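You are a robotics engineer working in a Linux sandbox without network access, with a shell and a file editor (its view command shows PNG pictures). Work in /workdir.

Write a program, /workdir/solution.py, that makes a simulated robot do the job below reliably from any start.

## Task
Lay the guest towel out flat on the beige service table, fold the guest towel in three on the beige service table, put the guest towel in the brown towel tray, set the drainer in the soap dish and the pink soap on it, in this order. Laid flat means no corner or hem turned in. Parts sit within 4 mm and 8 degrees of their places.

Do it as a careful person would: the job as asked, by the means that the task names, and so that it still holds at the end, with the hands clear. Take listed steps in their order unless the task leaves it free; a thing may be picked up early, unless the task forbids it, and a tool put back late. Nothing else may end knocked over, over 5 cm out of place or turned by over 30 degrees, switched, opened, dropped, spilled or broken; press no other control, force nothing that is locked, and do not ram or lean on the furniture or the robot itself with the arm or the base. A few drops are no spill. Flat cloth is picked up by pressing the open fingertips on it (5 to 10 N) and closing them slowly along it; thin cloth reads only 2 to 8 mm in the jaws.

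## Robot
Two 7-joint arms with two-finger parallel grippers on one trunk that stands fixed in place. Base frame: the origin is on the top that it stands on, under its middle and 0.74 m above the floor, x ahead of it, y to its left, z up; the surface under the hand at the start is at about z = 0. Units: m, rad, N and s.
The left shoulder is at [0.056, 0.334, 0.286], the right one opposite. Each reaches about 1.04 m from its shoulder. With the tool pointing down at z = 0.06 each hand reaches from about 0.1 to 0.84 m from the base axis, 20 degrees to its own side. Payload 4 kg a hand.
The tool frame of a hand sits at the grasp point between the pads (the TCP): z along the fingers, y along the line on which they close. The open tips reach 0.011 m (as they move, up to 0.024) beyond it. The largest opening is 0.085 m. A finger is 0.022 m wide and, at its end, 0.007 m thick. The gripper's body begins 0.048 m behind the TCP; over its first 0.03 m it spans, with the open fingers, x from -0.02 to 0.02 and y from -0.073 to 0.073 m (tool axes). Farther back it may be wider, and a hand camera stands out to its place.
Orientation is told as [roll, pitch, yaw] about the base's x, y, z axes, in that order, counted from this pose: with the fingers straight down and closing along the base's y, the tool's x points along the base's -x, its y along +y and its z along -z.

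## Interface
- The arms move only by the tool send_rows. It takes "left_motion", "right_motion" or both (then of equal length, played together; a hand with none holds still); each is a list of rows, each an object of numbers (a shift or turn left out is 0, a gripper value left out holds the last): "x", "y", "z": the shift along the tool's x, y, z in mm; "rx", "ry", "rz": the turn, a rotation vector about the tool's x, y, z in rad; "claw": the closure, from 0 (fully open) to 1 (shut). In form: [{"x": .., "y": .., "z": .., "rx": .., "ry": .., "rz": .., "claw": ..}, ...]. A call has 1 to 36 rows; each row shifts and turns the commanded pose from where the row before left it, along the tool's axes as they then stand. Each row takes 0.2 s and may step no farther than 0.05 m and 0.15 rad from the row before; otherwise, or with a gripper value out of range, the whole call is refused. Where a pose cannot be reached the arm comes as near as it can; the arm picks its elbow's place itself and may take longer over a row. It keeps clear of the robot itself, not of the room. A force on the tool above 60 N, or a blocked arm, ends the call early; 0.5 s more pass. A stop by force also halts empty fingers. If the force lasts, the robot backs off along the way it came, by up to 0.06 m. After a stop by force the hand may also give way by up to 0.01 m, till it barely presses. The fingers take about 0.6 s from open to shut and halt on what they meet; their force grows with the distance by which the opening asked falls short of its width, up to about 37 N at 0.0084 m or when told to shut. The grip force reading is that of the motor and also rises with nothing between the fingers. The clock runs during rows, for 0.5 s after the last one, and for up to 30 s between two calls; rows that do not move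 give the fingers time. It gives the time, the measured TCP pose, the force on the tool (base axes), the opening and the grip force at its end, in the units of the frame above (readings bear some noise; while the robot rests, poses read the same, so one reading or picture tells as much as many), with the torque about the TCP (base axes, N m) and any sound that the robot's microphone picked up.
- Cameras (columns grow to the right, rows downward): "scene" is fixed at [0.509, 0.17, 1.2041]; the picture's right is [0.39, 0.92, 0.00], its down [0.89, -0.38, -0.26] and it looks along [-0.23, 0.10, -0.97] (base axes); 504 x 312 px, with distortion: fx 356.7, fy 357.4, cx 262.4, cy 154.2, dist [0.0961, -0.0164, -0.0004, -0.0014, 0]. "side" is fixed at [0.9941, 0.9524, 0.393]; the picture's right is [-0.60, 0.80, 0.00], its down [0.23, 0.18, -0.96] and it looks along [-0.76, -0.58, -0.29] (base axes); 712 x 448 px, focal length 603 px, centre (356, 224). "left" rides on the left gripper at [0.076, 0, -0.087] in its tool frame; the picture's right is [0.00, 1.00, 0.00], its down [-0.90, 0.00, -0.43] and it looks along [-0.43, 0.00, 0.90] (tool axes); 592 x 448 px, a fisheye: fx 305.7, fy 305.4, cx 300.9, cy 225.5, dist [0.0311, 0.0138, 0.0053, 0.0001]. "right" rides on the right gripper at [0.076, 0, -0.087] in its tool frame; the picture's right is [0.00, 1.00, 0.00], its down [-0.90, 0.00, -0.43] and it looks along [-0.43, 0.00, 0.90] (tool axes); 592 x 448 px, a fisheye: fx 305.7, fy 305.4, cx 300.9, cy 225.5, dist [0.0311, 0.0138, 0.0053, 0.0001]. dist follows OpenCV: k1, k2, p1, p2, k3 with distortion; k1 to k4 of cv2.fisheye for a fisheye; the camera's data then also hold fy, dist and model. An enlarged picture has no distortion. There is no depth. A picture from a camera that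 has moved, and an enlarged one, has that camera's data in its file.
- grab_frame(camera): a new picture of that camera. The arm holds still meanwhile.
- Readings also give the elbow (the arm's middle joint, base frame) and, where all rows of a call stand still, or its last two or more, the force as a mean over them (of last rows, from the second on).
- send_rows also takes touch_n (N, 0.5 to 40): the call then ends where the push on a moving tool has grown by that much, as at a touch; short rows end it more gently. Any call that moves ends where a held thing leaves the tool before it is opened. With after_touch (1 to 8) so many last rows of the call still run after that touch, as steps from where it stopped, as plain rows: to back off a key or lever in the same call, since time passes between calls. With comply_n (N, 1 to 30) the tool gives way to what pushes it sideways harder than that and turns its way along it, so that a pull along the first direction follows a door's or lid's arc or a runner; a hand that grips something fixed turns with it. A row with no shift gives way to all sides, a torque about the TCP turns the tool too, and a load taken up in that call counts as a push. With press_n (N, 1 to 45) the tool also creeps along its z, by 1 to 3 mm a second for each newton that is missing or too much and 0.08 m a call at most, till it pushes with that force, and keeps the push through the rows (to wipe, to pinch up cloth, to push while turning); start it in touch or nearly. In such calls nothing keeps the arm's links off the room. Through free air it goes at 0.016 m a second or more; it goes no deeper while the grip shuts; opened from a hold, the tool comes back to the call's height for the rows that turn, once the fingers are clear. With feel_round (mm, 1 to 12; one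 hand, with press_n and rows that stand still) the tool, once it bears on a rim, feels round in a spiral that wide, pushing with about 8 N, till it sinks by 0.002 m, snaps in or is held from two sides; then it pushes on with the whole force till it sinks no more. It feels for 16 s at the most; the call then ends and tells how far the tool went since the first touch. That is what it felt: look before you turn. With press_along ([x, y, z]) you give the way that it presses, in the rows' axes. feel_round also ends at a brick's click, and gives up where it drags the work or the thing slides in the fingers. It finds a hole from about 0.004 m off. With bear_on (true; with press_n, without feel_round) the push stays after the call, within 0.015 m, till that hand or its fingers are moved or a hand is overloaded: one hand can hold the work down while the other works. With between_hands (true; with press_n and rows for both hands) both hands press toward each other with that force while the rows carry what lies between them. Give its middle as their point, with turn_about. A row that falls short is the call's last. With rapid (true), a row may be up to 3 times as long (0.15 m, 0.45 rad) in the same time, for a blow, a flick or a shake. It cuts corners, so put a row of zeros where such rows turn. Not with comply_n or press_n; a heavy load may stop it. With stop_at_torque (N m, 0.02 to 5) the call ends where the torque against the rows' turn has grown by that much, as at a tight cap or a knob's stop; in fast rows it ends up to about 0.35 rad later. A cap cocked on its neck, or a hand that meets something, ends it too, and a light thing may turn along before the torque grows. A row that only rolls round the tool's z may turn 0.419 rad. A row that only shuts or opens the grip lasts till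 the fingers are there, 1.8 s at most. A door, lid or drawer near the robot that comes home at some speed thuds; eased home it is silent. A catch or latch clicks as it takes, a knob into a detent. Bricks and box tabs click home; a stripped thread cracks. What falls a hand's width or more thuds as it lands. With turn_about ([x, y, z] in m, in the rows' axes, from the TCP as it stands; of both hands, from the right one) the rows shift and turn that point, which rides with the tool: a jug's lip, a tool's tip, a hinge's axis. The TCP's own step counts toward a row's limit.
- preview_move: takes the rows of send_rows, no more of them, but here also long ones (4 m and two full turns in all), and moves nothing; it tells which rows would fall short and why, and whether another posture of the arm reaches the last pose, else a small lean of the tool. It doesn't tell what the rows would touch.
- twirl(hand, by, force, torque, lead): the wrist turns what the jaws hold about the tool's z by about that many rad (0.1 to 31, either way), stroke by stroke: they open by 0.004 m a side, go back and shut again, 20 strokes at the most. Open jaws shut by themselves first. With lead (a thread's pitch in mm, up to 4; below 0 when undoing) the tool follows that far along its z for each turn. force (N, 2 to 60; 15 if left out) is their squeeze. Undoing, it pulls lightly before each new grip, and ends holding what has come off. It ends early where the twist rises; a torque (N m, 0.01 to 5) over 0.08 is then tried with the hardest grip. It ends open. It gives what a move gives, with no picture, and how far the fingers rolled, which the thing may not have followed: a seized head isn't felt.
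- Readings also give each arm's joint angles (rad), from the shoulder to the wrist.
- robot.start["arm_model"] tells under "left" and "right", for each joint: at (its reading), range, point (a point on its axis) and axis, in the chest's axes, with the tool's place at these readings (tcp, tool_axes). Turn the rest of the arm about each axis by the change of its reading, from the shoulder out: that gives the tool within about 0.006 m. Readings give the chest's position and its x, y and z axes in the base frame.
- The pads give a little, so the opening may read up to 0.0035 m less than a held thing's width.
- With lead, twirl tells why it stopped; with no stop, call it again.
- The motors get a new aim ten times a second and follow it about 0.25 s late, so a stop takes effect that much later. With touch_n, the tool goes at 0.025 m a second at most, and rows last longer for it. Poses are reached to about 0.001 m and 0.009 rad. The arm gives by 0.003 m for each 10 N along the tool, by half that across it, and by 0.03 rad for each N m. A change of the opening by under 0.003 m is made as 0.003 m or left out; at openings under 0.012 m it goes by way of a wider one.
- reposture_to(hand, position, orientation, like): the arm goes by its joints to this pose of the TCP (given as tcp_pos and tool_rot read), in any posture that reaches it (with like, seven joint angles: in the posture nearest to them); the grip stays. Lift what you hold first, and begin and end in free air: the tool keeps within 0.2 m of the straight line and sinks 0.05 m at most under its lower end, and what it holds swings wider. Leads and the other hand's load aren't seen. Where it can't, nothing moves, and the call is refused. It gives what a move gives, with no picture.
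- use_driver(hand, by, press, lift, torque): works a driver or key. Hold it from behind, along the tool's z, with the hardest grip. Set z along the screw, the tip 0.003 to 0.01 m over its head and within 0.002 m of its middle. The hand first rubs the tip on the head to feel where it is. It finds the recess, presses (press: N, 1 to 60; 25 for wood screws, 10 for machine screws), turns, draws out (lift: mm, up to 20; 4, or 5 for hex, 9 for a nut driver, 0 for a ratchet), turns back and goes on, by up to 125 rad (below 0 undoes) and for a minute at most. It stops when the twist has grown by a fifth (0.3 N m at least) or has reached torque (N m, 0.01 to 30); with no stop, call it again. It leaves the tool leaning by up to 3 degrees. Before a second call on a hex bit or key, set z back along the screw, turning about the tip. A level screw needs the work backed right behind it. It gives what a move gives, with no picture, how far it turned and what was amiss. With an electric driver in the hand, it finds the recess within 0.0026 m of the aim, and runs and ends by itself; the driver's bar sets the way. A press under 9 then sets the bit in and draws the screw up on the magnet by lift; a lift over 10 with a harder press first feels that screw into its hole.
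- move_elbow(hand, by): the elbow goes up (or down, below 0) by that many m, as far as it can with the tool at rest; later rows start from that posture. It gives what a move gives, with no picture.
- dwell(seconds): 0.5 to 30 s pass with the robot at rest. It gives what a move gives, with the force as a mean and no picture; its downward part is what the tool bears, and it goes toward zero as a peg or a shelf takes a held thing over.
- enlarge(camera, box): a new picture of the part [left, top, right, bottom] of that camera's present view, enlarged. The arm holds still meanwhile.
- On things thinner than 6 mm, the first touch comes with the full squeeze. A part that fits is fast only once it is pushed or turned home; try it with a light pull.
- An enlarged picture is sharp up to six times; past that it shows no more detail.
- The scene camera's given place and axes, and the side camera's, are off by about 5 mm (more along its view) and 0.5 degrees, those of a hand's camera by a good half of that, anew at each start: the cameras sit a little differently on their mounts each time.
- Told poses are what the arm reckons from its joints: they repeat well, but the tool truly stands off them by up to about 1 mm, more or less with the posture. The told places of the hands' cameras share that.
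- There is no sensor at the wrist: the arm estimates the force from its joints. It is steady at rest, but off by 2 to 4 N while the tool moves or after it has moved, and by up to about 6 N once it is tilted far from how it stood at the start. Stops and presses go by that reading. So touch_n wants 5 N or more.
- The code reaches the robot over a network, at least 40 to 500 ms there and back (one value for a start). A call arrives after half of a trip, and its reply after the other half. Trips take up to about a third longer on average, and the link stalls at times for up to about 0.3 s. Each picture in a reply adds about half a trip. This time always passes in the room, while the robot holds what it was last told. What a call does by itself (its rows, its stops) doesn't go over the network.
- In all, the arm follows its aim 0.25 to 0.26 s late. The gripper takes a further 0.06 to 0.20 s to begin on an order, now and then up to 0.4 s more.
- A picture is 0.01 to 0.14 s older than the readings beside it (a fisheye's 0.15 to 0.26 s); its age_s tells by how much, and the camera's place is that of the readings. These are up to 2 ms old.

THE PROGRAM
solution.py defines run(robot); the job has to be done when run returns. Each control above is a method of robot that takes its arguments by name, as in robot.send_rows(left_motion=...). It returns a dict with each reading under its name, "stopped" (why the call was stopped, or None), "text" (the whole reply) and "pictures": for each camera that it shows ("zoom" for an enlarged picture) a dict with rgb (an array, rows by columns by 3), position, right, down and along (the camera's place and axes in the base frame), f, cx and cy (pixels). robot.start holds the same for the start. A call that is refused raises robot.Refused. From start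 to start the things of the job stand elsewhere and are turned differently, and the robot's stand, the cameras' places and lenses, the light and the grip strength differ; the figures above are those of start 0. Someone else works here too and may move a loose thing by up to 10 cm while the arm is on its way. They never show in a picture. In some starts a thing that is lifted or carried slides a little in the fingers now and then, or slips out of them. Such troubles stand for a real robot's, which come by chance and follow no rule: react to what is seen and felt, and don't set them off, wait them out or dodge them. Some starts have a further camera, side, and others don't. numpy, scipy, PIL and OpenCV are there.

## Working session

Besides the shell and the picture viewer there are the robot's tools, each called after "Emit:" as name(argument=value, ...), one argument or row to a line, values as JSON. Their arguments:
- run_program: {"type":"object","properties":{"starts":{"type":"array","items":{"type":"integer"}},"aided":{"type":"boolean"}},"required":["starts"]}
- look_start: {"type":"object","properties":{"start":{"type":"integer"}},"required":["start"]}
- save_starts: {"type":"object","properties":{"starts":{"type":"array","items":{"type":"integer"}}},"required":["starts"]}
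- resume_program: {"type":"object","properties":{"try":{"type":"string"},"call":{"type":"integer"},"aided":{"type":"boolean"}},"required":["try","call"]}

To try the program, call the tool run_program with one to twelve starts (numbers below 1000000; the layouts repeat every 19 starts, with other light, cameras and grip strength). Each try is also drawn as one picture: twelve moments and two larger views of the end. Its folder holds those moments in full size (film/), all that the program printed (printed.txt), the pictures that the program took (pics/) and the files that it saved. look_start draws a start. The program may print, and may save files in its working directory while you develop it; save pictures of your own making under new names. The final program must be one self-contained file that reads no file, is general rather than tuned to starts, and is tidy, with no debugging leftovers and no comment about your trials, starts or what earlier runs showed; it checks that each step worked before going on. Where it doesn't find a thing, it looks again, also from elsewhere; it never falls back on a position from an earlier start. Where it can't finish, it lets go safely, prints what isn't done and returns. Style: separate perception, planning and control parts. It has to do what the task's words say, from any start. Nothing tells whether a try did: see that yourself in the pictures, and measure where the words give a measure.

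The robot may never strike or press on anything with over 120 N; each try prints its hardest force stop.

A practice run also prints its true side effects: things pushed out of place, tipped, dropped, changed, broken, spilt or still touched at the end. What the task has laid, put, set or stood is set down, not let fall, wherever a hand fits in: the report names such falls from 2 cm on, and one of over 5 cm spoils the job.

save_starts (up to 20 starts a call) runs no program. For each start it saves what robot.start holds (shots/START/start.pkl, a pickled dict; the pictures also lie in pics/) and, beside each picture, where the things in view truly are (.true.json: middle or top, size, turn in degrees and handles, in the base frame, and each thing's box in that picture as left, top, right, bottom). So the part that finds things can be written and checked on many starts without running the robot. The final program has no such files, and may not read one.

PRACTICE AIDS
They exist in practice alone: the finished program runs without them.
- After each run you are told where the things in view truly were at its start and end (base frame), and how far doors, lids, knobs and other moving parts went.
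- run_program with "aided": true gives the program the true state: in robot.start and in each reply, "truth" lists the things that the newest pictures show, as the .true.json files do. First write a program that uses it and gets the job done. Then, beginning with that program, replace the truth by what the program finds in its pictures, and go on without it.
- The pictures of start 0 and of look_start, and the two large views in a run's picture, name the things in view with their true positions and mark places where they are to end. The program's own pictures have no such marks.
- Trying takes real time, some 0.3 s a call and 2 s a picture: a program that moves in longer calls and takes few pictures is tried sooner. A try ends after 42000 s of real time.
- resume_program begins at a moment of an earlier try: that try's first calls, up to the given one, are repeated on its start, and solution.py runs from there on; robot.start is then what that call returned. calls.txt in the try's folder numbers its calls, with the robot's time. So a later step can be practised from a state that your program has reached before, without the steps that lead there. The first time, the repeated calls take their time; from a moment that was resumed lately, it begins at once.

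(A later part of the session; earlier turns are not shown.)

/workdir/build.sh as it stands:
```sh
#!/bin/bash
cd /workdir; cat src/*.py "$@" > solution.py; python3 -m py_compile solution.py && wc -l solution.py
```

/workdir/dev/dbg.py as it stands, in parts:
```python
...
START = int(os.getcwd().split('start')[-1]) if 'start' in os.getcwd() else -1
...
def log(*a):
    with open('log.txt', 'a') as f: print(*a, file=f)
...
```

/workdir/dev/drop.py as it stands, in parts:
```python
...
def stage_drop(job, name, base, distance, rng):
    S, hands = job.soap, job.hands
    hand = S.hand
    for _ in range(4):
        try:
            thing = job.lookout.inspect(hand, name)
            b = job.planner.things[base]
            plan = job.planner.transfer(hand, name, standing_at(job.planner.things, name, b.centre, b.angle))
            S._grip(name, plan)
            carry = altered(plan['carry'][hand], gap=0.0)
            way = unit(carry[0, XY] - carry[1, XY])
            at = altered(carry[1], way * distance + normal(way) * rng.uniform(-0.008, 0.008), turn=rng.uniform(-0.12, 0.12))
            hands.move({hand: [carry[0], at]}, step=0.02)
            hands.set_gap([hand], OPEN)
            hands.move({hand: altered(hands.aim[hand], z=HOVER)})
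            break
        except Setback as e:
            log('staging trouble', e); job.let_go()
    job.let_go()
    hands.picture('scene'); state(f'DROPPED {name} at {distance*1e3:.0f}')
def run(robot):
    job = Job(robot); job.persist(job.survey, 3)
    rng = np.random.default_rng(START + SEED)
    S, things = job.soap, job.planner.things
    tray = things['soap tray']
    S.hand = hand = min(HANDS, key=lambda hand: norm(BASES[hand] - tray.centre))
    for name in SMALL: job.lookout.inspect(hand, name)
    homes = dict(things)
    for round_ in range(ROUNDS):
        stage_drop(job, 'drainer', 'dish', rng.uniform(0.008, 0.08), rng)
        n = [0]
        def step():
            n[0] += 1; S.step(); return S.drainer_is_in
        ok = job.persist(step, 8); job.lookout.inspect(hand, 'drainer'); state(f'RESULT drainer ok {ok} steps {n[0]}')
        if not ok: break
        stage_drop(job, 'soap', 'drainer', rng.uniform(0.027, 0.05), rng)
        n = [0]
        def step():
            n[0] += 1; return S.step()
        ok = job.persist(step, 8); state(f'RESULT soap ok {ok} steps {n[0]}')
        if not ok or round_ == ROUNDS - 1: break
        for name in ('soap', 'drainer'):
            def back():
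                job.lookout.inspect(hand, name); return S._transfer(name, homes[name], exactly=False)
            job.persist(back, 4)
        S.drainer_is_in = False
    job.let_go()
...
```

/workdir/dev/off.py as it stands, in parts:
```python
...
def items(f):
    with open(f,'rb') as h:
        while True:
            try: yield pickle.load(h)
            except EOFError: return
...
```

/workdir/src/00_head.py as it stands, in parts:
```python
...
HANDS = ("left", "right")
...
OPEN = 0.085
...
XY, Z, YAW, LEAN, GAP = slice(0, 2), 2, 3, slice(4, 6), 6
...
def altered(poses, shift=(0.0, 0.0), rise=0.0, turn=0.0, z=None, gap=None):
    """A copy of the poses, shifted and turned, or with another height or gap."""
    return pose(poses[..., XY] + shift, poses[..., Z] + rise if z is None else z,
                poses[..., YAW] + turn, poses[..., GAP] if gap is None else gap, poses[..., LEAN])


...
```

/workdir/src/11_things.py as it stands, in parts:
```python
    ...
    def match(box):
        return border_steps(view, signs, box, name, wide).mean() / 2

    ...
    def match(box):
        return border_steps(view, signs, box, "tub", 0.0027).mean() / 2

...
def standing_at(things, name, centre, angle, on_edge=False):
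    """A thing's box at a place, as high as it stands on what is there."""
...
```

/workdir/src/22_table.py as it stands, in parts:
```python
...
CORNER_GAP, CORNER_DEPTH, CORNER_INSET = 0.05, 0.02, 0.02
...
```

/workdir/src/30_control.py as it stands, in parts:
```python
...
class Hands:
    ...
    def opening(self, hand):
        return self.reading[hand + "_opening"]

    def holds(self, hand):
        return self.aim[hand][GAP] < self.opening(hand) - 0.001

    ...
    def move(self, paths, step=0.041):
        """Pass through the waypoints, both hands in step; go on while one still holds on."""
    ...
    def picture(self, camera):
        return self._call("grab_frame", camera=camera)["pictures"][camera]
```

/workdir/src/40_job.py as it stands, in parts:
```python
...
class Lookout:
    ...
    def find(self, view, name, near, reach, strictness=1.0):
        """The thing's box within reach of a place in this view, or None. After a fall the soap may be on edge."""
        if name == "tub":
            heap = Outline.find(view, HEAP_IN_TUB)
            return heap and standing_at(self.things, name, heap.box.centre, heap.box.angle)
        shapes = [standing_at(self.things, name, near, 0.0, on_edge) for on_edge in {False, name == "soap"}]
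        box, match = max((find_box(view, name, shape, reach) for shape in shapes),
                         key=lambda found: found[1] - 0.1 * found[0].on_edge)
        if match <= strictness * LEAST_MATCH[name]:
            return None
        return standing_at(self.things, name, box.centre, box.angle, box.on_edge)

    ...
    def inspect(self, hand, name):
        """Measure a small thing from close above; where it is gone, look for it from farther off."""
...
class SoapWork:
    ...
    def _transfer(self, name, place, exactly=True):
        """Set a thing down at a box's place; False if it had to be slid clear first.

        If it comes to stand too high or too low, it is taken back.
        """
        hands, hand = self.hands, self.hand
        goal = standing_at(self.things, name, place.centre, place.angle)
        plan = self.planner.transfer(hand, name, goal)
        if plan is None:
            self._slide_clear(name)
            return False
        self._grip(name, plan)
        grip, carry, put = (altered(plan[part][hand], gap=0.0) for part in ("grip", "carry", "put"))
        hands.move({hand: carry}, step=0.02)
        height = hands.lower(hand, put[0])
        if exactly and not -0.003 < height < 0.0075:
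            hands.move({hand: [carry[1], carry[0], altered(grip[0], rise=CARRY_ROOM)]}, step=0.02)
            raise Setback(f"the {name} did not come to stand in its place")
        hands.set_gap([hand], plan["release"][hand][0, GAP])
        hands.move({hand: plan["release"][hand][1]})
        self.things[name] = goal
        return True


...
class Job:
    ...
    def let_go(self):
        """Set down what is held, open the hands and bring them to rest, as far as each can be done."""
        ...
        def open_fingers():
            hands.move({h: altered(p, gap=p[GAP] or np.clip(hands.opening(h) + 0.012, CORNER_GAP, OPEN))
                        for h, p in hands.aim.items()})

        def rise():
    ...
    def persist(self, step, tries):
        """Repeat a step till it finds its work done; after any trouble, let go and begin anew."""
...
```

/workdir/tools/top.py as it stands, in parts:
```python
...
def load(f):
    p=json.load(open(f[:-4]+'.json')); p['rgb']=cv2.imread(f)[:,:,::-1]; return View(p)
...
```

View /workdir/view/m.jpg

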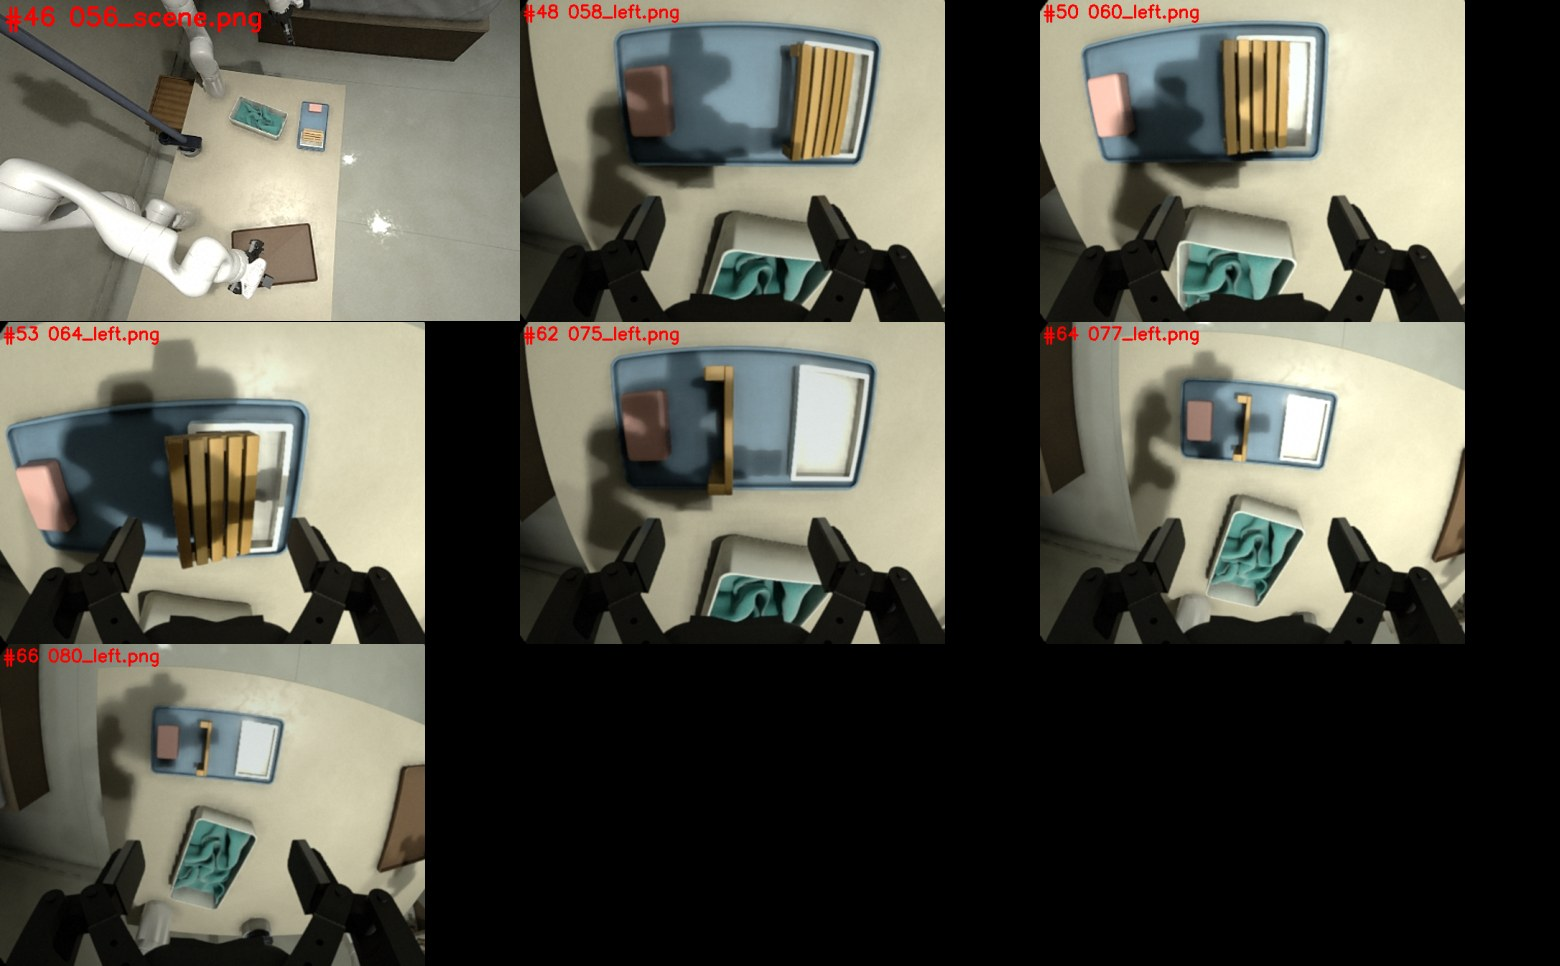

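```bash
cd /workdir; cat src/30_control.py
```

```text
# ======================================================================================
# Control
# ======================================================================================

class Slip(Setback):
    """What a hand held has left it."""


class Hands:
    """Drives the hands through poses and checks that they arrive."""

    def __init__(self, robot):
        self.robot, self.reading = robot, robot.start
        self.aim, self.knocks = {}, 0
        for hand in HANDS:
            wrist = self.joints(hand)[6] * (1 if hand == "right" else -1)
            self.aim[hand] = self._measured(hand, easy_yaw(hand, self.place(hand)[XY]) + wrist,
                                            min(self.opening(hand), OPEN))

    def _turn(self, hand):
        return Rotation.from_euler("xyz", self.reading[hand + "_tool_rot"]).as_matrix()

    def place(self, hand):
        return np.array(self.reading[hand + "_tcp_pos"]) - TCP_TO_TIP * self._turn(hand)[:, 2]

    def joints(self, hand):
        return np.array(self.reading[hand + "_joint angles"])

    def opening(self, hand):
        return self.reading[hand + "_opening"]

    def holds(self, hand):
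        return self.aim[hand][GAP] < self.opening(hand) - 0.001

    def _measured(self, hand, near_yaw, gap):
        turn = self._turn(hand)
        lean = unit(-turn[:2, 2]) * math.acos(min(1.0, turn[2, 2]))
        upright = turn_matrices(at_height(normal(lean), 0.0)) @ turn
        yaw = nearest_turn(bearing(upright[:2, 0]), near_yaw, 2 * math.pi)
        return pose(self.place(hand)[XY], self.place(hand)[Z], yaw, gap, lean)

    def _aim_at_measured(self, hands):
        for hand in hands:
            self.aim[hand] = self._measured(hand, self.aim[hand][YAW], self.aim[hand][GAP])

    def _call(self, name, **arguments):
        try:
            reply = getattr(self.robot, name)(**arguments)
        except self.robot.Refused as refusal:
            raise Setback(f"{name} was refused: {refusal}") from None
        if "left_tcp_pos" in reply:
            self.reading = reply
        self.knocks += "passed its limit" in (reply.get("stopped") or "")
        return reply

    @staticmethod
    def _row(start, end):
        axes, end_axes = tool_axes(start), tool_axes(end)
        shift = 1000 * axes.T @ ((end - start)[:3] - TCP_TO_TIP * (end_axes - axes)[:, 2])
        turn = Rotation.from_matrix(axes.T @ end_axes).as_rotvec()
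        row = dict(zip(("x", "y", "z", "rx", "ry", "rz"), map(float, np.r_[shift, turn])))
        if abs(end[GAP] - start[GAP]) > 1e-6:
            row["claw"] = float(np.clip(1 - end[GAP] / OPEN, 0, 1))
        return row

    def _send(self, rows, **options):
        """Rows are steps, so each call counts them from where the hands are measured to be."""
        motions = {hand + "_motion": list(map(self._row, [self.aim[hand], *poses], poses))
                   for hand, poses in rows.items()}
        reply = self._call("send_rows", **motions, **options)
        for hand, poses in rows.items():
            last = poses[-1] if not reply["stopped"] else poses[norm(poses[:, :3] - self.place(hand)).argmin()]
            self.aim[hand] = self._measured(hand, last[YAW], last[GAP])
        return reply

    def _rows(self, paths, step):
        paths = {hand: np.atleast_2d(path) for hand, path in paths.items()}
        rows, starts = {hand: [] for hand in paths}, self.aim
        for k in range(max(map(len, paths.values()))):
            ends = {hand: path[min(k, len(path) - 1)] for hand, path in paths.items()}
            count = max(1, math.ceil(max(rows_between(starts[h], ends[h], step) for h in ends) - 0.03))
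            for hand in ends:
                rows[hand] += list(np.linspace(starts[hand], ends[hand], count + 1)[1:])
            starts = ends
        return {hand: np.array(poses) for hand, poses in rows.items()}

    def move(self, paths, step=0.041):
        """Pass through the waypoints, both hands in step; go on while one still holds on."""
        rows = self._rows(paths, step)
        while True:
            part = {hand: poses[:36] for hand, poses in rows.items()}
            reply = self._send(part)
            misses = np.max([norm(part[h][:, :3] - self.place(h)) for h in part], 0)
            done = len(misses)
            if "left the tool" in (reply["stopped"] or ""):
                if not any(map(self.holds, part)):
                    raise Slip("the load slipped out of the fingers")
                done = misses.argmin() + 1
            elif reply["stopped"] or misses[-1] > 0.025:
                raise Setback(reply["stopped"] or "a hand fell short")
            if done >= max(map(len, rows.values())):
                return
            rows = self._rows({hand: poses[done:] for hand, poses in rows.items()}, 1.09 * step)

    def feel(self, ends, force=6.0):
        """Go slowly towards the poses; tell whether a force ended it."""
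        rows = {hand: poses[:36] for hand, poses in self._rows(ends, 0.005).items()}
        return bool(self._send(rows, touch_n=force)["stopped"])

    def _press(self, rows, force=6.0):
        reply = self._send(rows, press_n=force, press_along=[0, 0, 1])
        if reply["stopped"]:
            raise Setback(reply["stopped"])

    def pinch(self, hands):
        """Shut the fingers while their tips keep pressing down."""
        self._press({hand: altered(self.aim[hand], gap=self.aim[hand][GAP] * np.array([0.5, 0.0])) for hand in hands})

    def rub(self, hand, target):
        """Go slowly to over the target while the fingertips keep pressing down."""
        self._press(self._rows({hand: altered(target, z=self.aim[hand][Z])}, 0.003))

    def tighten(self, hands):
        """Where the fingers have stalled with a weak grip, ease them and shut them once more."""
        for _ in range(3):
            weak = [hand for hand in hands if self.reading[hand + "_grasp_force"] < 12 and self.holds(hand)]
            if weak:
                self.set_gap(weak, 0.013)
                self.set_gap(weak, 0.0)

    def lower(self, hand, target):
        """Lower the hand till it or its load stands; returns how far above the target that is."""
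        self.feel({hand: altered(target, rise=-0.01)})
        return self.place(hand)[Z] - target[Z]

    def set_gap(self, hands, gap):
        self.move({hand: altered(self.aim[hand], gap=gap) for hand in hands})

    def reposture(self, hand, target, joints):
        axes = tool_axes(target)
        reply = self._call("reposture_to", hand=hand, like=list(map(float, joints)),
                           position=(target[:3] - TCP_TO_TIP * axes[:, 2]).tolist(),
                           orientation=Rotation.from_matrix(axes @ FINGERS_DOWN).as_euler("xyz").tolist())
        self.aim[hand] = altered(target, gap=self.aim[hand][GAP])
        if reply["stopped"] or norm(target[:3] - self.place(hand)) > 0.015:
            self._aim_at_measured([hand])
            raise Setback(reply["stopped"] or "the arm did not reach its posture")

    def picture(self, camera):
        return self._call("grab_frame", camera=camera)["pictures"][camera]
```

```bash
cd /workdir; cat > tools/edge_scores.py <<'E'
import glob,re,pickle,sys,numpy as np
rows=[]
for d in sorted(glob.glob('/workdir/runs/032_start*')):
    truth={}
    with open(d+'/data.pkl','rb') as f:
        while True:
            try: r=pickle.load(f)
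            except EOFError: break
            if r[0]=='find' and r[2]=='soap': truth[r[1]]=r[5].get('guest soap',{}).get('centre',[0,0,0])[2]
    sc={}
    for l in open(d+'/log.txt'):
        m=re.match(r'\s+find \[(\d+)\] soap( EDGE)? h ([\d.]+) match ([-\d.]+)',l)
        if m: sc.setdefault(int(m[1]),{})['e' if m[2] else 'f']=float(m[4]); sc[int(m[1])]['h']=float(m[3])
    for c,s in sc.items():
        if 'e' in s and 'f' in s: rows.append((d[-7:],c,round(truth[c]*1e3),s['h'],s['f'],s['e'],round(s['e']-s['f'],2)))
flat=[r for r in rows if r[2] not in (24,25,26)]; edge=[r for r in rows if r[2] in (24,25,26)]
print(len(flat),'flat; highest e-f'); [print(r) for r in sorted(flat,key=lambda r:-r[-1])[:15]]
print(len(edge),'edge; lowest e-f'); [print(r) for r in sorted(edge,key=lambda r:r[-1])[:20]]
E
python3 tools/edge_scores.py; grep -B8 -A8 "staging trouble the soap is not where" runs/032_start4/log.txt | cut -c1-170
```

```text
106 flat; highest e-f
('start17', 213, 40, 0.21, 0.0, 0.0, 0.0)
('start33', 237, 40, 0.24, 0.72, 0.7, -0.02)
('start33', 131, 40, 0.24, 0.75, 0.7, -0.05)
('start33', 129, 40, 0.24, 0.78, 0.7, -0.08)
('start33', 115, 15, 0.22, 0.79, 0.65, -0.14)
('_start9', 115, 40, 0.22, 0.45, 0.31, -0.14)
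('start13', 78, 15, 0.22, 0.83, 0.67, -0.16)
('start33', 29, 15, 0.22, 0.85, 0.68, -0.17)
('start33', 78, 15, 0.22, 0.85, 0.67, -0.18)
('start33', 202, 15, 0.22, 0.86, 0.68, -0.18)
('start33', 223, 15, 0.22, 0.77, 0.59, -0.18)
('_start0', 127, 40, 0.24, 0.88, 0.69, -0.19)
('start24', 268, 40, 0.24, 0.89, 0.7, -0.19)
('_start9', 145, 40, 0.24, 0.88, 0.69, -0.19)
('_start9', 269, 40, 0.24, 0.89, 0.69, -0.2)
19 edge; lowest e-f
('_start2', 261, 25, 0.21, 0.47, 0.33, -0.14)
('_start0', 97, 25, 0.22, 0.52, 0.65, 0.13)
('start18', 201, 25, 0.21, 0.44, 0.57, 0.13)
('start13', 205, 25, 0.22, 0.13, 0.28, 0.15)
('start33', 97, 25, 0.22, 0.24, 0.41, 0.17)
('start24', 105, 25, 0.22, 0.31, 0.51, 0.2)
('start33', 99, 25, 0.37, 0.37, 0.63, 0.26)
('start13', 207, 25, 0.37, 0.38, 0.67, 0.29)
('start24', 238, 25, 0.22, 0.47, 0.8, 0.33)
('start13', 209, 25, 0.24, 0.38, 0.74, 0.36)
('start18', 203, 25, 0.23, 0.48, 0.85, 0.37)
('start24', 107, 25, 0.23, 0.48, 0.85, 0.37)
('start33', 101, 25, 0.24, 0.42, 0.81, 0.39)
('_start2', 141, 25, 0.23, 0.44, 0.84, 0.4)
('_start0', 99, 25, 0.24, 0.47, 0.89, 0.42)
('_start2', 139, 25, 0.22, 0.48, 0.9, 0.42)
('_start2', 265, 25, 0.24, 0.48, 0.9, 0.42)
('_start2', 263, 25, 0.21, 0.47, 0.9, 0.43)
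('start24', 240, 25, 0.24, 0.38, 0.82, 0.44)
   find [64] drainer h 0.22 match 0.91 [0.58 0.12] err mm [-0.92  -0.275] deg -0.4 top 0.0
INSPECT [64] t=94.5 drainer err mm [-0.92  -0.275] deg -0.4 top 0.0 {'left': array([-0.001, -0.   ])}
ST RESULT drainer ok True steps 1 [64] dish [-81.445   0.413] z 12 yaw -180.0 | drainer [-81.444  -0.587] z 19 yaw 180.0 | soap [92.555  0.646] z 15 yaw -180.0
   find [66] soap h 0.22 match 0.95 [0.58  0.294] err mm [0.179 0.158] deg -0.4 top 0.0
   find [66] soap EDGE h 0.22 match 0.67 [0.583 0.303] err mm [3.493 9.384] deg -0.4 top 20.0
INSPECT [66] t=96.9 soap err mm [0.179 0.158] deg -0.4 top 0.0 {'left': array([-0.001, -0.   ])}
     grip plan [ 0.58   0.294  0.012  3.135 -0.     0.     0.058] put [0.58  0.12  0.037 3.135 0.    0.    0.042]
   find [69] soap h 0.16 match 0.36 [0.588 0.276] err mm [14.593 38.964] deg -89.9 top 0.0
staging trouble the soap is not where it was seen
LETGO [69] <run_path>.Setback: the soap is not where it was seen {'left': 0.0848, 'right': 0.0853}
  STATE {'drainer': (array([1., 0.]), 0.0, 0.029), 'soap': (array([-12.,  89.]), -1.0, 0.026)} wall 509 cpu 11
   find [76] soap h 0.22 match 0.82 [0.569 0.208] err mm [-0.243 -0.942] deg -0.4 top 0.0
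   find [76] soap EDGE h 0.22 match 0.45 [0.58  0.211] err mm [10.824  1.651] deg -0.0 top 20.0
   find [78] soap h 0.21 match 0.96 [0.569 0.208] err mm [-0.137 -0.843] deg -0.3 top 0.0
   find [78] soap EDGE h 0.21 match 0.43 [0.574 0.2  ] err mm [ 4.937 -9.469] deg -0.2 top 20.0
INSPECT [78] t=112.0 soap err mm [-0.137 -0.843] deg -0.3 top 0.0 {'left': array([-0.001, -0.   ])}
     grip plan [ 0.569  0.208  0.009  3.118 -0.     0.     0.058] put [0.58  0.12  0.034 3.135 0.    0.    0.042]
```

```bash
cd /workdir; python3 - <<'E'
import re
p='src/30_control.py'; s=open(p).read()
s=s.replace("self.aim, self.knocks = {}, 0","self.aim, self.knocks, self.slips = {}, 0, 0")
s=s.replace('''        self.knocks += "passed its limit" in (reply.get("stopped") or "")
''','''        self.knocks += "passed its limit" in (reply.get("stopped") or "")
        self.slips += "left the tool" in (reply.get("stopped") or "")
''')
open(p,'w').write(s)
p='src/40_job.py'; s=open(p).read()
s=s.replace('''None. After a fall the soap may be on edge."""''','''None. After a slip the soap may be on edge."""''')
s=s.replace('''        shapes = [standing_at(self.things, name, near, 0.0, on_edge) for on_edge in {False, name == "soap"}]
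''','''        stances = (False, True) if name == "soap" and self.hands.slips else (False,)
        shapes = [standing_at(self.things, name, near, 0.0, on_edge) for on_edge in stances]
''')
s=s.replace('''        If it comes to stand too high or too low, it is taken back.
        """
''','''        If it is to be set down exactly but comes to stand too high or too low, it is taken back.
        Else it may be askew, so the fingers are kept from closing far enough to roll it over.
        """
''')
s=s.replace('''        grip, carry, put = (altered(plan[part][hand], gap=0.0) for part in ("grip", "carry", "put"))
''','''        gap = 0.0 if exactly else hands.opening(hand) - FULL_SQUEEZE
        grip, carry, put = (altered(plan[part][hand], gap=gap) for part in ("grip", "carry", "put"))
''')
s=s.replace('''            hands.move({h: altered(p, gap=p[GAP] or np.clip(hands.opening(h) + 0.012, CORNER_GAP, OPEN))
                        for h, p in hands.aim.items()})
''','''            gaps = {hand: np.clip(hands.opening(hand) + 0.012, CORNER_GAP, OPEN)
                    for hand in HANDS if hands.holds(hand) or hands.aim[hand][GAP] == 0}
            hands.move({h: altered(p, gap=gaps.get(h)) for h, p in hands.aim.items()})
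''')
open(p,'w').write(s)
E
grep -n "TOPPLING\|FINGER_ROOM =\|FINGER_ROOM," src/*.py | head; sed -n 1,40p src/24_planner.py; grep -n "def rows_between" -A12 src/*.py
```

```text
src/24_planner.py:13:FINGER_ROOM, CARRY_ROOM, LONGEST_SLIDE, TOPPLING = 0.008, 0.011, 0.05, 0.7
src/24_planner.py:179:                            for x in (-0.012, 0.0, 0.012) for y in np.linspace(0, 2 * FINGER_ROOM, 5)
src/24_planner.py:184:        grip = pose(spot, thing.top - GRIP_DEPTH[name] + lifted, yaw, np.minimum(span + 2 * FINGER_ROOM, OPEN),
src/24_planner.py:188:        put[:, LEAN] -= thing.on_edge * TOPPLING * heading(put[:, YAW])
src/24_planner.py:191:        free = altered(put, gap=np.minimum(span + 1.5 * FINGER_ROOM, OPEN))


# ======================================================================================
# Planning: hand paths
# ======================================================================================

HOVER = 0.10
VIEW_LINE, CLOSE_VIEW = -0.29, 0.19
LAYING_ARC = (0.0, 1.0), (0.25, 0.88), (0.5, 0.68), (0.8, 0.36)
FOLD_ARCH, FOLD_HEIGHT, FOLD_GAP, FOLD_SWEEP = 0.06, 0.022, 0.025, 0.035
FOLD_TILTS, SIDE_LEANS, FURTHER_IN = (0.5, 0.35, 0.2), (0.0, 0.3, -0.3, 0.5, -0.5), (0.0, 0.015)
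GRIP_DEPTH = {"drainer": 0.013, "soap": 0.017}
FINGER_ROOM, CARRY_ROOM, LONGEST_SLIDE, TOPPLING = 0.008, 0.011, 0.05, 0.7
WALL_MARGINS = {"tub": 0.007, "towel tray": 0.0}


def rest_pose(hand):
    out = heading(0.3 if hand == "left" else -0.3)
    return pose(BASES[hand] + 0.37 * out, 0.30, bearing(out) + math.pi, OPEN, 0.3 * out)


def variants(*counts):
    return np.indices(counts).reshape(len(counts), -1)


def low_pose(hand, xy, z, yaw, gap, tilt=np.zeros(2)):
    """A pose near the table; to reach it the hand leans only so that both tips stay level."""
    return pose(xy, z, yaw, gap, least_lean(hand, xy, z, heading(yaw), tilt))


def grip_pose(hand, spot, along, gap, flipped, tilt=np.zeros(2)):
    """The pose for a grip, with the hand turned one way round or the other."""
    yaw = nearest_turn(along, easy_yaw(hand, spot) - math.pi / 2) + math.pi * flipped
    return low_pose(hand, spot, CLOTH_THICKNESS, yaw, gap, tilt)


def viewing_pose(point, height, yaw, lean):
    """The pose whose camera sees a point from that height above it, just ahead of the fingers."""
    axes = tool_axes(pose(point[XY], 0.0, yaw, OPEN, lean))
    sight = axes @ CAMERA_AXES.T @ [0.0, VIEW_LINE, 1.0]
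src/20_kinematics.py:125:def rows_between(start, end, step=0.045, turn=0.14):
src/20_kinematics.py-126-    change = end - start
src/20_kinematics.py-127-    return np.maximum(norm(change[..., :3]) / step, 1.05 * norm(change[..., 3:6]) / turn)
src/20_kinematics.py-128-
src/20_kinematics.py-129-
src/20_kinematics.py-130-class Rehearsal:
src/20_kinematics.py-131-    """Plays candidate paths on the arm models and rates them for reach, room and time."""
src/20_kinematics.py-132-
src/20_kinematics.py-133-    def __init__(self, arms, joints, poses, solids, count):
src/20_kinematics.py-134-        self.arms, self.solids = arms, solids
src/20_kinematics.py-135-        self.joints = {h: np.tile(joints[h], (count, 1)) for h in HANDS}
src/20_kinematics.py-136-        self.poses = {h: np.tile(poses[h], (count, 1)) for h in HANDS}
src/20_kinematics.py-137-        self.balls = {h: arms[h].balls(self.joints[h], self.poses[h][:, GAP]) for h in HANDS}
```

```bash
cd /workdir; python3 - <<'E'
p='src/30_control.py'; s=open(p).read()
s=s.replace('''class Slip(Setback):''','''# Told to close this far past a thing's width, the fingers grip with their whole force.
FULL_SQUEEZE = 0.009


class Slip(Setback):''',1)
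open(p,'w').write(s)
p='dev/drop.py'; s=open(p).read()
s=s.replace("    job.let_go()\n    hands.picture('scene')","    job.let_go(); hands.slips += 1\n    hands.picture('scene')")
s=s.replace("rng.uniform(0.008, 0.08)","(rng.uniform(0.008, 0.08) if START == 7 and round_ == 0 else rng.uniform(0.018, 0.04))")
s=s.replace("ok = job.persist(step, 8); job.lookout.inspect(hand, 'drainer'); state","ok = job.persist(step, 5); ok and job.lookout.inspect(hand, 'drainer'); state")
open(p,'w').write(s)
E
./build.sh dev/dbg.py dev/drop.py
```

```text
2120 solution.py
```

Emit:
run_program(
  starts=[7,1,5,6,10,11,14,21],
  aided=true,
)

```text
start 7: the program ran to its end; ended at 410 s after 290 calls; force stops 0; side effects: none; picture: runs/033_start7/film.png
truly, at the start (base frame, m): guest towel middle [0.306, 0.186, 0.024], its own corners [[0.411, 0.119, 0.007], [0.42, 0.224, 0.007], [0.218, 0.273, 0.024], [0.17, 0.158, 0.048]], 27% lying open; beige service table top [0.33, -0.15, 0.0], turned 90.0 degrees; towel tray top [0.466, -0.427, 0.004], turned 104.0 degrees; soap drainer middle [0.58, 0.214, 0.014], turned 180.0 degrees; guest soap middle [0.58, 0.294, 0.015], turned 180.0 degrees; laundry tub middle [0.306, 0.188, 0.033], turned 76.0 degrees; soap tray middle [0.58, 0.2, 0.006], turned 90.0 degrees; soap dish middle [0.58, 0.12, 0.012], turned 180.0 degrees; brown towel tray middle [0.466, -0.427, 0.011], turned 104.0 degrees
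truly, at the end (base frame, m): guest towel middle [0.306, 0.186, 0.024], its own corners [[0.411, 0.119, 0.007], [0.42, 0.224, 0.007], [0.218, 0.273, 0.024], [0.17, 0.158, 0.048]], 27% lying open; beige service table top [0.33, -0.15, 0.0], turned 90.0 degrees; towel tray top [0.466, -0.427, 0.004], turned 104.0 degrees; soap drainer middle [0.581, 0.117, 0.019], turned 180.0 degrees; guest soap middle [0.582, 0.116, 0.04], turned 180.0 degrees; brown towel tray middle [0.466, -0.427, 0.011], turned 104.0 degrees; laundry tub middle [0.306, 0.188, 0.033], turned 76.0 degrees; soap tray middle [0.58, 0.2, 0.006], turned 90.0 degrees

start 1: the program ran to its end; ended at 434 s after 276 calls; force stops 0; side effects: none; picture: runs/033_start1/film.png
truly, at the start (base frame, m): guest towel middle [0.288, 0.183, 0.024], its own corners [[0.411, 0.2, 0.007], [0.35, 0.286, 0.007], [0.164, 0.192, 0.024], [0.203, 0.074, 0.048]], 27% lying open; beige service table top [0.33, -0.15, 0.0], turned 90.0 degrees; towel tray top [0.489, -0.467, 0.004], turned 72.0 degrees; soap drainer middle [0.58, 0.214, 0.014], turned 180.0 degrees; guest soap middle [0.58, 0.294, 0.015], turned 180.0 degrees; laundry tub middle [0.287, 0.185, 0.033], turned 117.0 degrees; soap dish middle [0.58, 0.12, 0.012], turned 180.0 degrees; soap tray middle [0.58, 0.2, 0.006], turned 90.0 degrees
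truly, at the end (base frame, m): guest towel middle [0.288, 0.183, 0.024], its own corners [[0.411, 0.2, 0.007], [0.35, 0.286, 0.007], [0.164, 0.192, 0.024], [0.203, 0.074, 0.048]], 27% lying open; beige service table top [0.33, -0.15, 0.0], turned 90.0 degrees; towel tray top [0.489, -0.467, 0.004], turned 72.0 degrees; soap drainer middle [0.578, 0.12, 0.019], turned 180.0 degrees; guest soap middle [0.578, 0.12, 0.04], turned -180.0 degrees; brown towel tray middle [0.489, -0.467, 0.011], turned 72.0 degrees; laundry tub middle [0.287, 0.185, 0.033], turned 117.0 degrees; soap tray middle [0.58, 0.2, 0.006], turned 90.0 degrees
Trying again: the load slipped out of the fingers

start 5: the program ran to its end; ended at 455 s after 264 calls; force stops 0; side effects: none; picture: runs/033_start5/film.png
truly, at the start (base frame, m): guest towel middle [0.466, 0.4, 0.024], its own corners [[0.482, 0.277, 0.007], [0.568, 0.338, 0.007], [0.476, 0.524, 0.024], [0.357, 0.485, 0.048]], 26% lying open; beige service table top [0.269, 0.085, 0.0], turned 45.0 degrees; towel tray top [0.231, -0.206, 0.004], turned 44.0 degrees; soap drainer middle [0.703, 0.166, 0.014], turned 135.0 degrees; guest soap middle [0.759, 0.222, 0.015], turned 135.0 degrees; laundry tub middle [0.467, 0.401, 0.033], turned 26.0 degrees; brown towel tray middle [0.231, -0.206, 0.011], turned 44.0 degrees; soap dish middle [0.636, 0.099, 0.012], turned 135.0 degrees; soap tray middle [0.693, 0.156, 0.006], turned 45.0 degrees
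truly, at the end (base frame, m): guest towel middle [0.466, 0.4, 0.024], its own corners [[0.482, 0.277, 0.007], [0.568, 0.338, 0.007], [0.476, 0.524, 0.024], [0.357, 0.485, 0.048]], 26% lying open; beige service table top [0.269, 0.085, 0.0], turned 45.0 degrees; towel tray top [0.231, -0.206, 0.004], turned 44.0 degrees; soap drainer middle [0.636, 0.1, 0.019], turned 135.0 degrees; guest soap middle [0.636, 0.1, 0.04], turned 135.0 degrees; laundry tub middle [0.467, 0.401, 0.033], turned 26.0 degrees; brown towel tray middle [0.231, -0.206, 0.011], turned 44.0 degrees
Trying again: the soap is not where it was seen

start 6: the program ran to its end; ended at 386 s after 266 calls; force stops 0; side effects: none; picture: runs/033_start6/film.png
truly, at the start (base frame, m): guest towel middle [0.315, 0.206, 0.024], its own corners [[0.411, 0.128, 0.007], [0.432, 0.231, 0.007], [0.237, 0.303, 0.024], [0.177, 0.194, 0.048]], 27% lying open; beige service table top [0.33, -0.15, 0.0], turned 90.0 degrees; towel tray top [0.462, -0.442, 0.004], turned 111.0 degrees; soap drainer middle [0.58, 0.214, 0.014], turned 180.0 degrees; guest soap middle [0.58, 0.294, 0.015], turned 180.0 degrees; laundry tub middle [0.315, 0.209, 0.033], turned 70.0 degrees; soap dish middle [0.58, 0.12, 0.012], turned 180.0 degrees; soap tray middle [0.58, 0.2, 0.006], turned 90.0 degrees
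truly, at the end (base frame, m): guest towel middle [0.315, 0.206, 0.024], its own corners [[0.411, 0.128, 0.007], [0.432, 0.231, 0.007], [0.237, 0.303, 0.024], [0.177, 0.194, 0.048]], 27% lying open; beige service table top [0.33, -0.15, 0.0], turned 90.0 degrees; towel tray top [0.462, -0.442, 0.004], turned 111.0 degrees; soap drainer middle [0.578, 0.12, 0.019], turned 180.0 degrees; guest soap middle [0.578, 0.119, 0.04], turned 180.0 degrees; brown towel tray middle [0.462, -0.442, 0.011], turned 111.0 degrees; laundry tub middle [0.315, 0.209, 0.033], turned 70.0 degrees; soap tray middle [0.58, 0.2, 0.006], turned 90.0 degrees
Trying again: the soap is not where it was seen

start 10: the program ran to its end; ended at 330 s after 241 calls; force stops 0; side effects: none; picture: runs/033_start10/film.png
truly, at the start (base frame, m): guest towel middle [0.294, 0.189, 0.024], its own corners [[0.385, 0.105, 0.007], [0.413, 0.207, 0.007], [0.222, 0.291, 0.024], [0.156, 0.185, 0.048]], 26% lying open; beige service table top [0.33, -0.15, 0.0], turned 90.0 degrees; towel tray top [0.484, -0.399, 0.004], turned 92.0 degrees; soap drainer middle [0.58, 0.214, 0.014], turned 180.0 degrees; guest soap middle [0.58, 0.294, 0.015], turned 180.0 degrees; soap tray middle [0.58, 0.2, 0.006], turned 90.0 degrees; soap dish middle [0.58, 0.12, 0.012], turned 180.0 degrees; laundry tub middle [0.294, 0.191, 0.033], turned 66.0 degrees
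truly, at the end (base frame, m): guest towel middle [0.294, 0.189, 0.024], its own corners [[0.385, 0.105, 0.007], [0.413, 0.207, 0.007], [0.222, 0.291, 0.024], [0.156, 0.185, 0.048]], 26% lying open; beige service table top [0.33, -0.15, 0.0], turned 90.0 degrees; towel tray top [0.484, -0.399, 0.004], turned 92.0 degrees; soap drainer middle [0.577, 0.205, 0.033], turned 173.0 degrees; guest soap middle [0.581, 0.294, 0.015], turned 180.0 degrees; brown towel tray middle [0.484, -0.399, 0.011], turned 92.0 degrees; laundry tub middle [0.294, 0.191, 0.033], turned 66.0 degrees; soap tray middle [0.58, 0.2, 0.006], turned 90.0 degrees
Trying again: the drainer is not in sight
Trying again: the drainer is not in sight
Trying again: the drainer is not in sight
Trying again: the drainer is not in sight

start 11: the program ran to its end; ended at 335 s after 236 calls; force stops 0; side effects: none; picture: runs/033_start11/film.png
truly, at the start (base frame, m): guest towel middle [0.351, 0.188, 0.024], its own corners [[0.47, 0.155, 0.007], [0.448, 0.258, 0.007], [0.241, 0.246, 0.024], [0.23, 0.122, 0.048]], 26% lying open; beige service table top [0.33, -0.15, 0.0], turned 90.0 degrees; towel tray top [0.482, -0.439, 0.004], turned 78.0 degrees; soap drainer middle [0.58, 0.214, 0.014], turned 180.0 degrees; guest soap middle [0.58, 0.294, 0.015], turned 180.0 degrees; soap tray middle [0.58, 0.2, 0.006], turned 90.0 degrees; laundry tub middle [0.35, 0.19, 0.033], turned 93.0 degrees; soap dish middle [0.58, 0.12, 0.012], turned 180.0 degrees
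truly, at the end (base frame, m): guest towel middle [0.351, 0.188, 0.024], its own corners [[0.47, 0.155, 0.007], [0.448, 0.258, 0.007], [0.241, 0.246, 0.024], [0.23, 0.122, 0.048]], 26% lying open; beige service table top [0.33, -0.15, 0.0], turned 90.0 degrees; towel tray top [0.482, -0.439, 0.004], turned 78.0 degrees; soap drainer middle [0.579, 0.12, 0.019], turned -179.0 degrees; guest soap middle [0.58, 0.12, 0.04], turned -180.0 degrees; brown towel tray middle [0.482, -0.439, 0.011], turned 78.0 degrees; laundry tub middle [0.35, 0.19, 0.033], turned 93.0 degrees; soap tray middle [0.58, 0.2, 0.006], turned 90.0 degrees

start 14: the program ran to its end; ended at 352 s after 252 calls; force stops 0; side effects: none; picture: runs/033_start14/film.png
truly, at the start (base frame, m): guest towel middle [0.332, 0.214, 0.024], its own corners [[0.447, 0.168, 0.007], [0.436, 0.273, 0.007], [0.229, 0.283, 0.024], [0.204, 0.161, 0.048]], 26% lying open; beige service table top [0.33, -0.15, 0.0], turned 90.0 degrees; towel tray top [0.498, -0.501, 0.004], turned 100.0 degrees; soap drainer middle [0.58, 0.214, 0.014], turned 180.0 degrees; guest soap middle [0.58, 0.294, 0.015], turned 180.0 degrees; laundry tub middle [0.331, 0.216, 0.033], turned 87.0 degrees; soap dish middle [0.58, 0.12, 0.012], turned 180.0 degrees; soap tray middle [0.58, 0.2, 0.006], turned 90.0 degrees
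truly, at the end (base frame, m): guest towel middle [0.332, 0.214, 0.024], its own corners [[0.447, 0.168, 0.007], [0.436, 0.273, 0.007], [0.229, 0.283, 0.024], [0.204, 0.161, 0.048]], 26% lying open; beige service table top [0.33, -0.15, 0.0], turned 90.0 degrees; towel tray top [0.498, -0.501, 0.004], turned 100.0 degrees; soap drainer middle [0.579, 0.119, 0.019], turned -180.0 degrees; guest soap middle [0.58, 0.119, 0.04], turned -179.0 degrees; brown towel tray middle [0.498, -0.501, 0.011], turned 100.0 degrees; laundry tub middle [0.331, 0.216, 0.033], turned 87.0 degrees; soap tray middle [0.58, 0.2, 0.006], turned 90.0 degrees
Trying again: the load slipped out of the fingers

start 21: the program ran to its end; ended at 416 s after 256 calls; force stops 0; side effects: none; picture: runs/033_start21/film.png
truly, at the start (base frame, m): guest towel middle [0.278, 0.201, 0.024], its own corners [[0.39, 0.149, 0.007], [0.385, 0.254, 0.007], [0.179, 0.276, 0.024], [0.147, 0.156, 0.048]], 26% lying open; beige service table top [0.33, -0.15, 0.0], turned 90.0 degrees; towel tray top [0.469, -0.415, 0.004], turned 92.0 degrees; soap drainer middle [0.58, 0.214, 0.014], turned 180.0 degrees; guest soap middle [0.58, 0.294, 0.015], turned 180.0 degrees; laundry tub middle [0.277, 0.203, 0.033], turned 84.0 degrees; soap dish middle [0.58, 0.12, 0.012], turned 180.0 degrees; soap tray middle [0.58, 0.2, 0.006], turned 90.0 degrees
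truly, at the end (base frame, m): guest towel middle [0.278, 0.201, 0.024], its own corners [[0.39, 0.149, 0.007], [0.385, 0.254, 0.007], [0.179, 0.276, 0.024], [0.147, 0.156, 0.048]], 26% lying open; beige service table top [0.33, -0.15, 0.0], turned 90.0 degrees; towel tray top [0.469, -0.415, 0.004], turned 92.0 degrees; soap drainer middle [0.581, 0.119, 0.019], turned 180.0 degrees; guest soap middle [0.581, 0.119, 0.04], turned 180.0 degrees; brown towel tray middle [0.469, -0.415, 0.011], turned 92.0 degrees; laundry tub middle [0.277, 0.203, 0.033], turned 84.0 degrees; soap tray middle [0.58, 0.2, 0.006], turned 90.0 degrees
Trying again: the load slipped out of the fingers
```

```bash
cd /workdir; for s in 7 1 5 6 10 11 14 21; do echo "== $s"; grep -E "^ST (DROP|RES)|staging|release|gripped" runs/033_start$s/log.txt | cut -c1-190 | grep -A3 "DROPPED drainer" | grep -v "^--"; done; for s in 7 1 5 6 10 11 14 21; do grep -c "RESULT.*ok True" runs/033_start$s/log.txt; done
```

```text
== 7
ST DROPPED drainer at 28 [46] dish [-80.176   0.94 ] z 12 yaw -180.0 | drainer [-63.176   0.947] z 26 yaw -179.0 | soap [93.824  1.008] z 15 yaw -180.0
     gripped 0.0561 22.3 [0.293 0.331 0.071]
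     release [56] {'left': (0.0561, 22.3)}
     gripped 0.0571 21.4 [0.28  0.375 0.   ]
ST DROPPED drainer at 37 [170] dish [-80.176   0.94 ] z 12 yaw 180.0 | drainer [-33.175  -2.042] z 25 yaw 180.0 | soap [93.823  2.008] z 15 yaw -180.0
     gripped 0.0571 21.7 [-0.06  -1.185  0.601]
     release [204] {'left': (0.0571, 22.0)}
ST RESULT drainer ok True steps 3 [208] dish [-81.176   0.94 ] z 12 yaw 180.0 | drainer [-83.176   0.939] z 19 yaw 180.0 | soap [93.823  2.008] z 15 yaw -180.0
== 1
ST DROPPED drainer at 40 [46] dish [-79.19    2.728] z 12 yaw -180.0 | drainer [-26.187   6.688] z 24 yaw -180.0 | soap [94.81   2.596] z 15 yaw -180.0
     gripped 0.0567 44.1 [ 1.047  0.61  -0.1  ]
     release [80] {'left': (0.0567, 43.8)}
ST RESULT drainer ok True steps 3 [84] dish [-79.19    2.728] z 12 yaw -180.0 | drainer [-79.188   4.728] z 19 yaw -180.0 | soap [94.81   2.596] z 15 yaw 180.0
ST DROPPED drainer at 38 [194] dish [-79.189   3.728] z 12 yaw -180.0 | drainer [-30.183  11.691] z 24 yaw -180.0 | soap [94.809  1.596] z 15 yaw -180.0
     gripped 0.0573 43.9 [-0.285 -0.021  0.6  ]
     release [230] {'left': (0.0573, 43.8)}
ST RESULT drainer ok True steps 3 [234] dish [-79.189   3.728] z 12 yaw -180.0 | drainer [-79.188   4.728] z 19 yaw 180.0 | soap [94.809  1.596] z 15 yaw -180.0
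== 5
ST DROPPED drainer at 38 [46] dish [-77.899   0.116] z 12 yaw 135.0 | drainer [-22.745   0.304] z 23 yaw 135.0 | soap [96.049  0.707] z 15 yaw 135.0
     gripped 0.0567 24.9 [-0.141  0.311  0.3  ]
     release [82] {'left': (0.0567, 24.8)}
ST RESULT drainer ok True steps 3 [86] dish [-77.189  -0.588] z 12 yaw 135.0 | drainer [-77.194   0.826] z 19 yaw 135.0 | soap [96.049  0.707] z 15 yaw 135.0
ST DROPPED drainer at 28 [178] dish [-77.899   0.116] z 12 yaw 135.0 | drainer [-49.591  -6.859] z 30 yaw 134.0 | soap [96.053 -0.707] z 15 yaw 135.0
     gripped 0.0567 25.4 [-0.297 -0.041 -0.529]
     release [188] {'left': (0.0567, 25.4)}
     gripped 0.0567 24.8 [0.282 0.269 0.2  ]
== 6
ST DROPPED drainer at 37 [46] dish [-84.052  -0.866] z 12 yaw -180.0 | drainer [-28.029   3.878] z 23 yaw 180.0 | soap [89.947 -1.662] z 15 yaw -180.0
     gripped 0.057 35.1 [-0.343  0.042  0.1  ]
     release [82] {'left': (0.057, 34.6)}
ST RESULT drainer ok True steps 3 [86] dish [-84.052  -0.866] z 12 yaw 180.0 | drainer [-84.052  -0.866] z 19 yaw -180.0 | soap [89.947 -1.662] z 15 yaw -180.0
ST DROPPED drainer at 37 [194] dish [-84.052  -0.866] z 12 yaw -180.0 | drainer [-16.02    5.823] z 14 yaw 179.0 | soap [88.947 -1.657] z 15 yaw 180.0
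     gripped 0.057 35.5 [ 0.192 -0.05   0.4  ]
     release [220] {'left': (0.057, 34.9)}
ST RESULT drainer ok True steps 2 [224] dish [-84.047   0.134] z 12 yaw -180.0 | drainer [-84.042   1.134] z 19 yaw 180.0 | soap [88.947 -1.657] z 15 yaw 180.0
== 10
ST DROPPED drainer at 34 [46] dish [-79.745  -2.803] z 12 yaw -180.0 | drainer [-45.747   0.212] z 30 yaw 179.0 | soap [94.255 -2.726] z 15 yaw -180.0
     gripped 0.057 34.0 [ 0.712 -0.193 -0.329]
     release [56] {'left': (0.057, 34.0)}
     gripped 0.0573 33.8 [ 0.595 -0.04  -0.   ]
ST DROPPED drainer at 27 [154] dish [-79.745  -2.803] z 12 yaw -180.0 | drainer [-59.745  -2.794] z 27 yaw -179.0 | soap [94.255 -3.726] z 15 yaw 180.0
     gripped 0.0557 33.8 [ 0.198  0.495 -0.029]
     release [164] {'left': (0.0557, 33.8)}
ST RESULT drainer ok False steps 5 [236] dish [-79.745  -2.803] z 12 yaw -180.0 | drainer [5.253 0.235] z 33 yaw 173.0 | soap [94.255 -3.726] z 15 yaw 180.0
== 11
ST DROPPED drainer at 28 [46] dish [-79.6    -0.592] z 12 yaw 180.0 | drainer [-59.594   0.289] z 27 yaw -179.0 | soap [94.397 -1.624] z 15 yaw -180.0
     gripped 0.0556 19.5 [-0.228 -0.453  0.171]
     release [56] {'left': (0.0556, 19.5)}
     gripped 0.0572 19.6 [0.471 0.445 0.   ]
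ST DROPPED drainer at 38 [154] dish [-79.6    -0.592] z 12 yaw -180.0 | drainer [-26.606  -1.906] z 23 yaw -180.0 | soap [94.397 -1.624] z 15 yaw -180.0
     gripped 0.0567 19.6 [ 0.872  0.011 -0.   ]
     release [190] {'left': (0.0567, 19.4)}
ST RESULT drainer ok True steps 3 [194] dish [-79.6    -0.592] z 12 yaw -180.0 | drainer [-79.594   0.408] z 19 yaw -179.0 | soap [94.397 -1.624] z 15 yaw -180.0
== 14
ST DROPPED drainer at 20 [46] dish [-80.365   7.148] z 12 yaw 180.0 | drainer [-70.364   5.157] z 28 yaw 172.0 | soap [93.635  7.291] z 15 yaw 180.0
     gripped 0.0564 29.4 [0.004 0.132 0.171]
     release [56] {'left': (0.0564, 29.4)}
     gripped 0.0568 30.5 [-0.045 -0.057 -0.4  ]
ST DROPPED drainer at 39 [174] dish [-80.365   7.148] z 12 yaw -180.0 | drainer [-20.358  -1.802] z 23 yaw 177.0 | soap [93.635  7.291] z 15 yaw -180.0
     gripped 0.0568 30.2 [0.299 0.016 0.   ]
     release [206] {'left': (0.0568, 29.6)}
ST RESULT drainer ok True steps 3 [210] dish [-80.365   7.148] z 12 yaw -180.0 | drainer [-81.366   8.148] z 19 yaw -180.0 | soap [93.635  7.291] z 15 yaw -180.0
== 21
ST DROPPED drainer at 28 [46] dish [-79.579   2.6  ] z 12 yaw -180.0 | drainer [-50.593   0.408] z 30 yaw -173.0 | soap [94.417  1.45 ] z 15 yaw -180.0
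     gripped 0.0568 43.8 [0.639 0.512 0.071]
     release [56] {'left': (0.0568, 43.8)}
     gripped 0.0572 43.8 [ 0.342 -0.805  0.5  ]
ST DROPPED drainer at 25 [184] dish [-79.579   2.6  ] z 12 yaw -180.0 | drainer [-55.606  -1.559] z 30 yaw 175.0 | soap [94.41  0.45] z 15 yaw 180.0
     gripped 0.0568 43.9 [-0.084  0.067  0.371]
     release [194] {'left': (0.0568, 43.9)}
     gripped 0.0572 43.8 [-0.098 -0.1    0.9  ]
4
4
4
4
2
4
4
4
```

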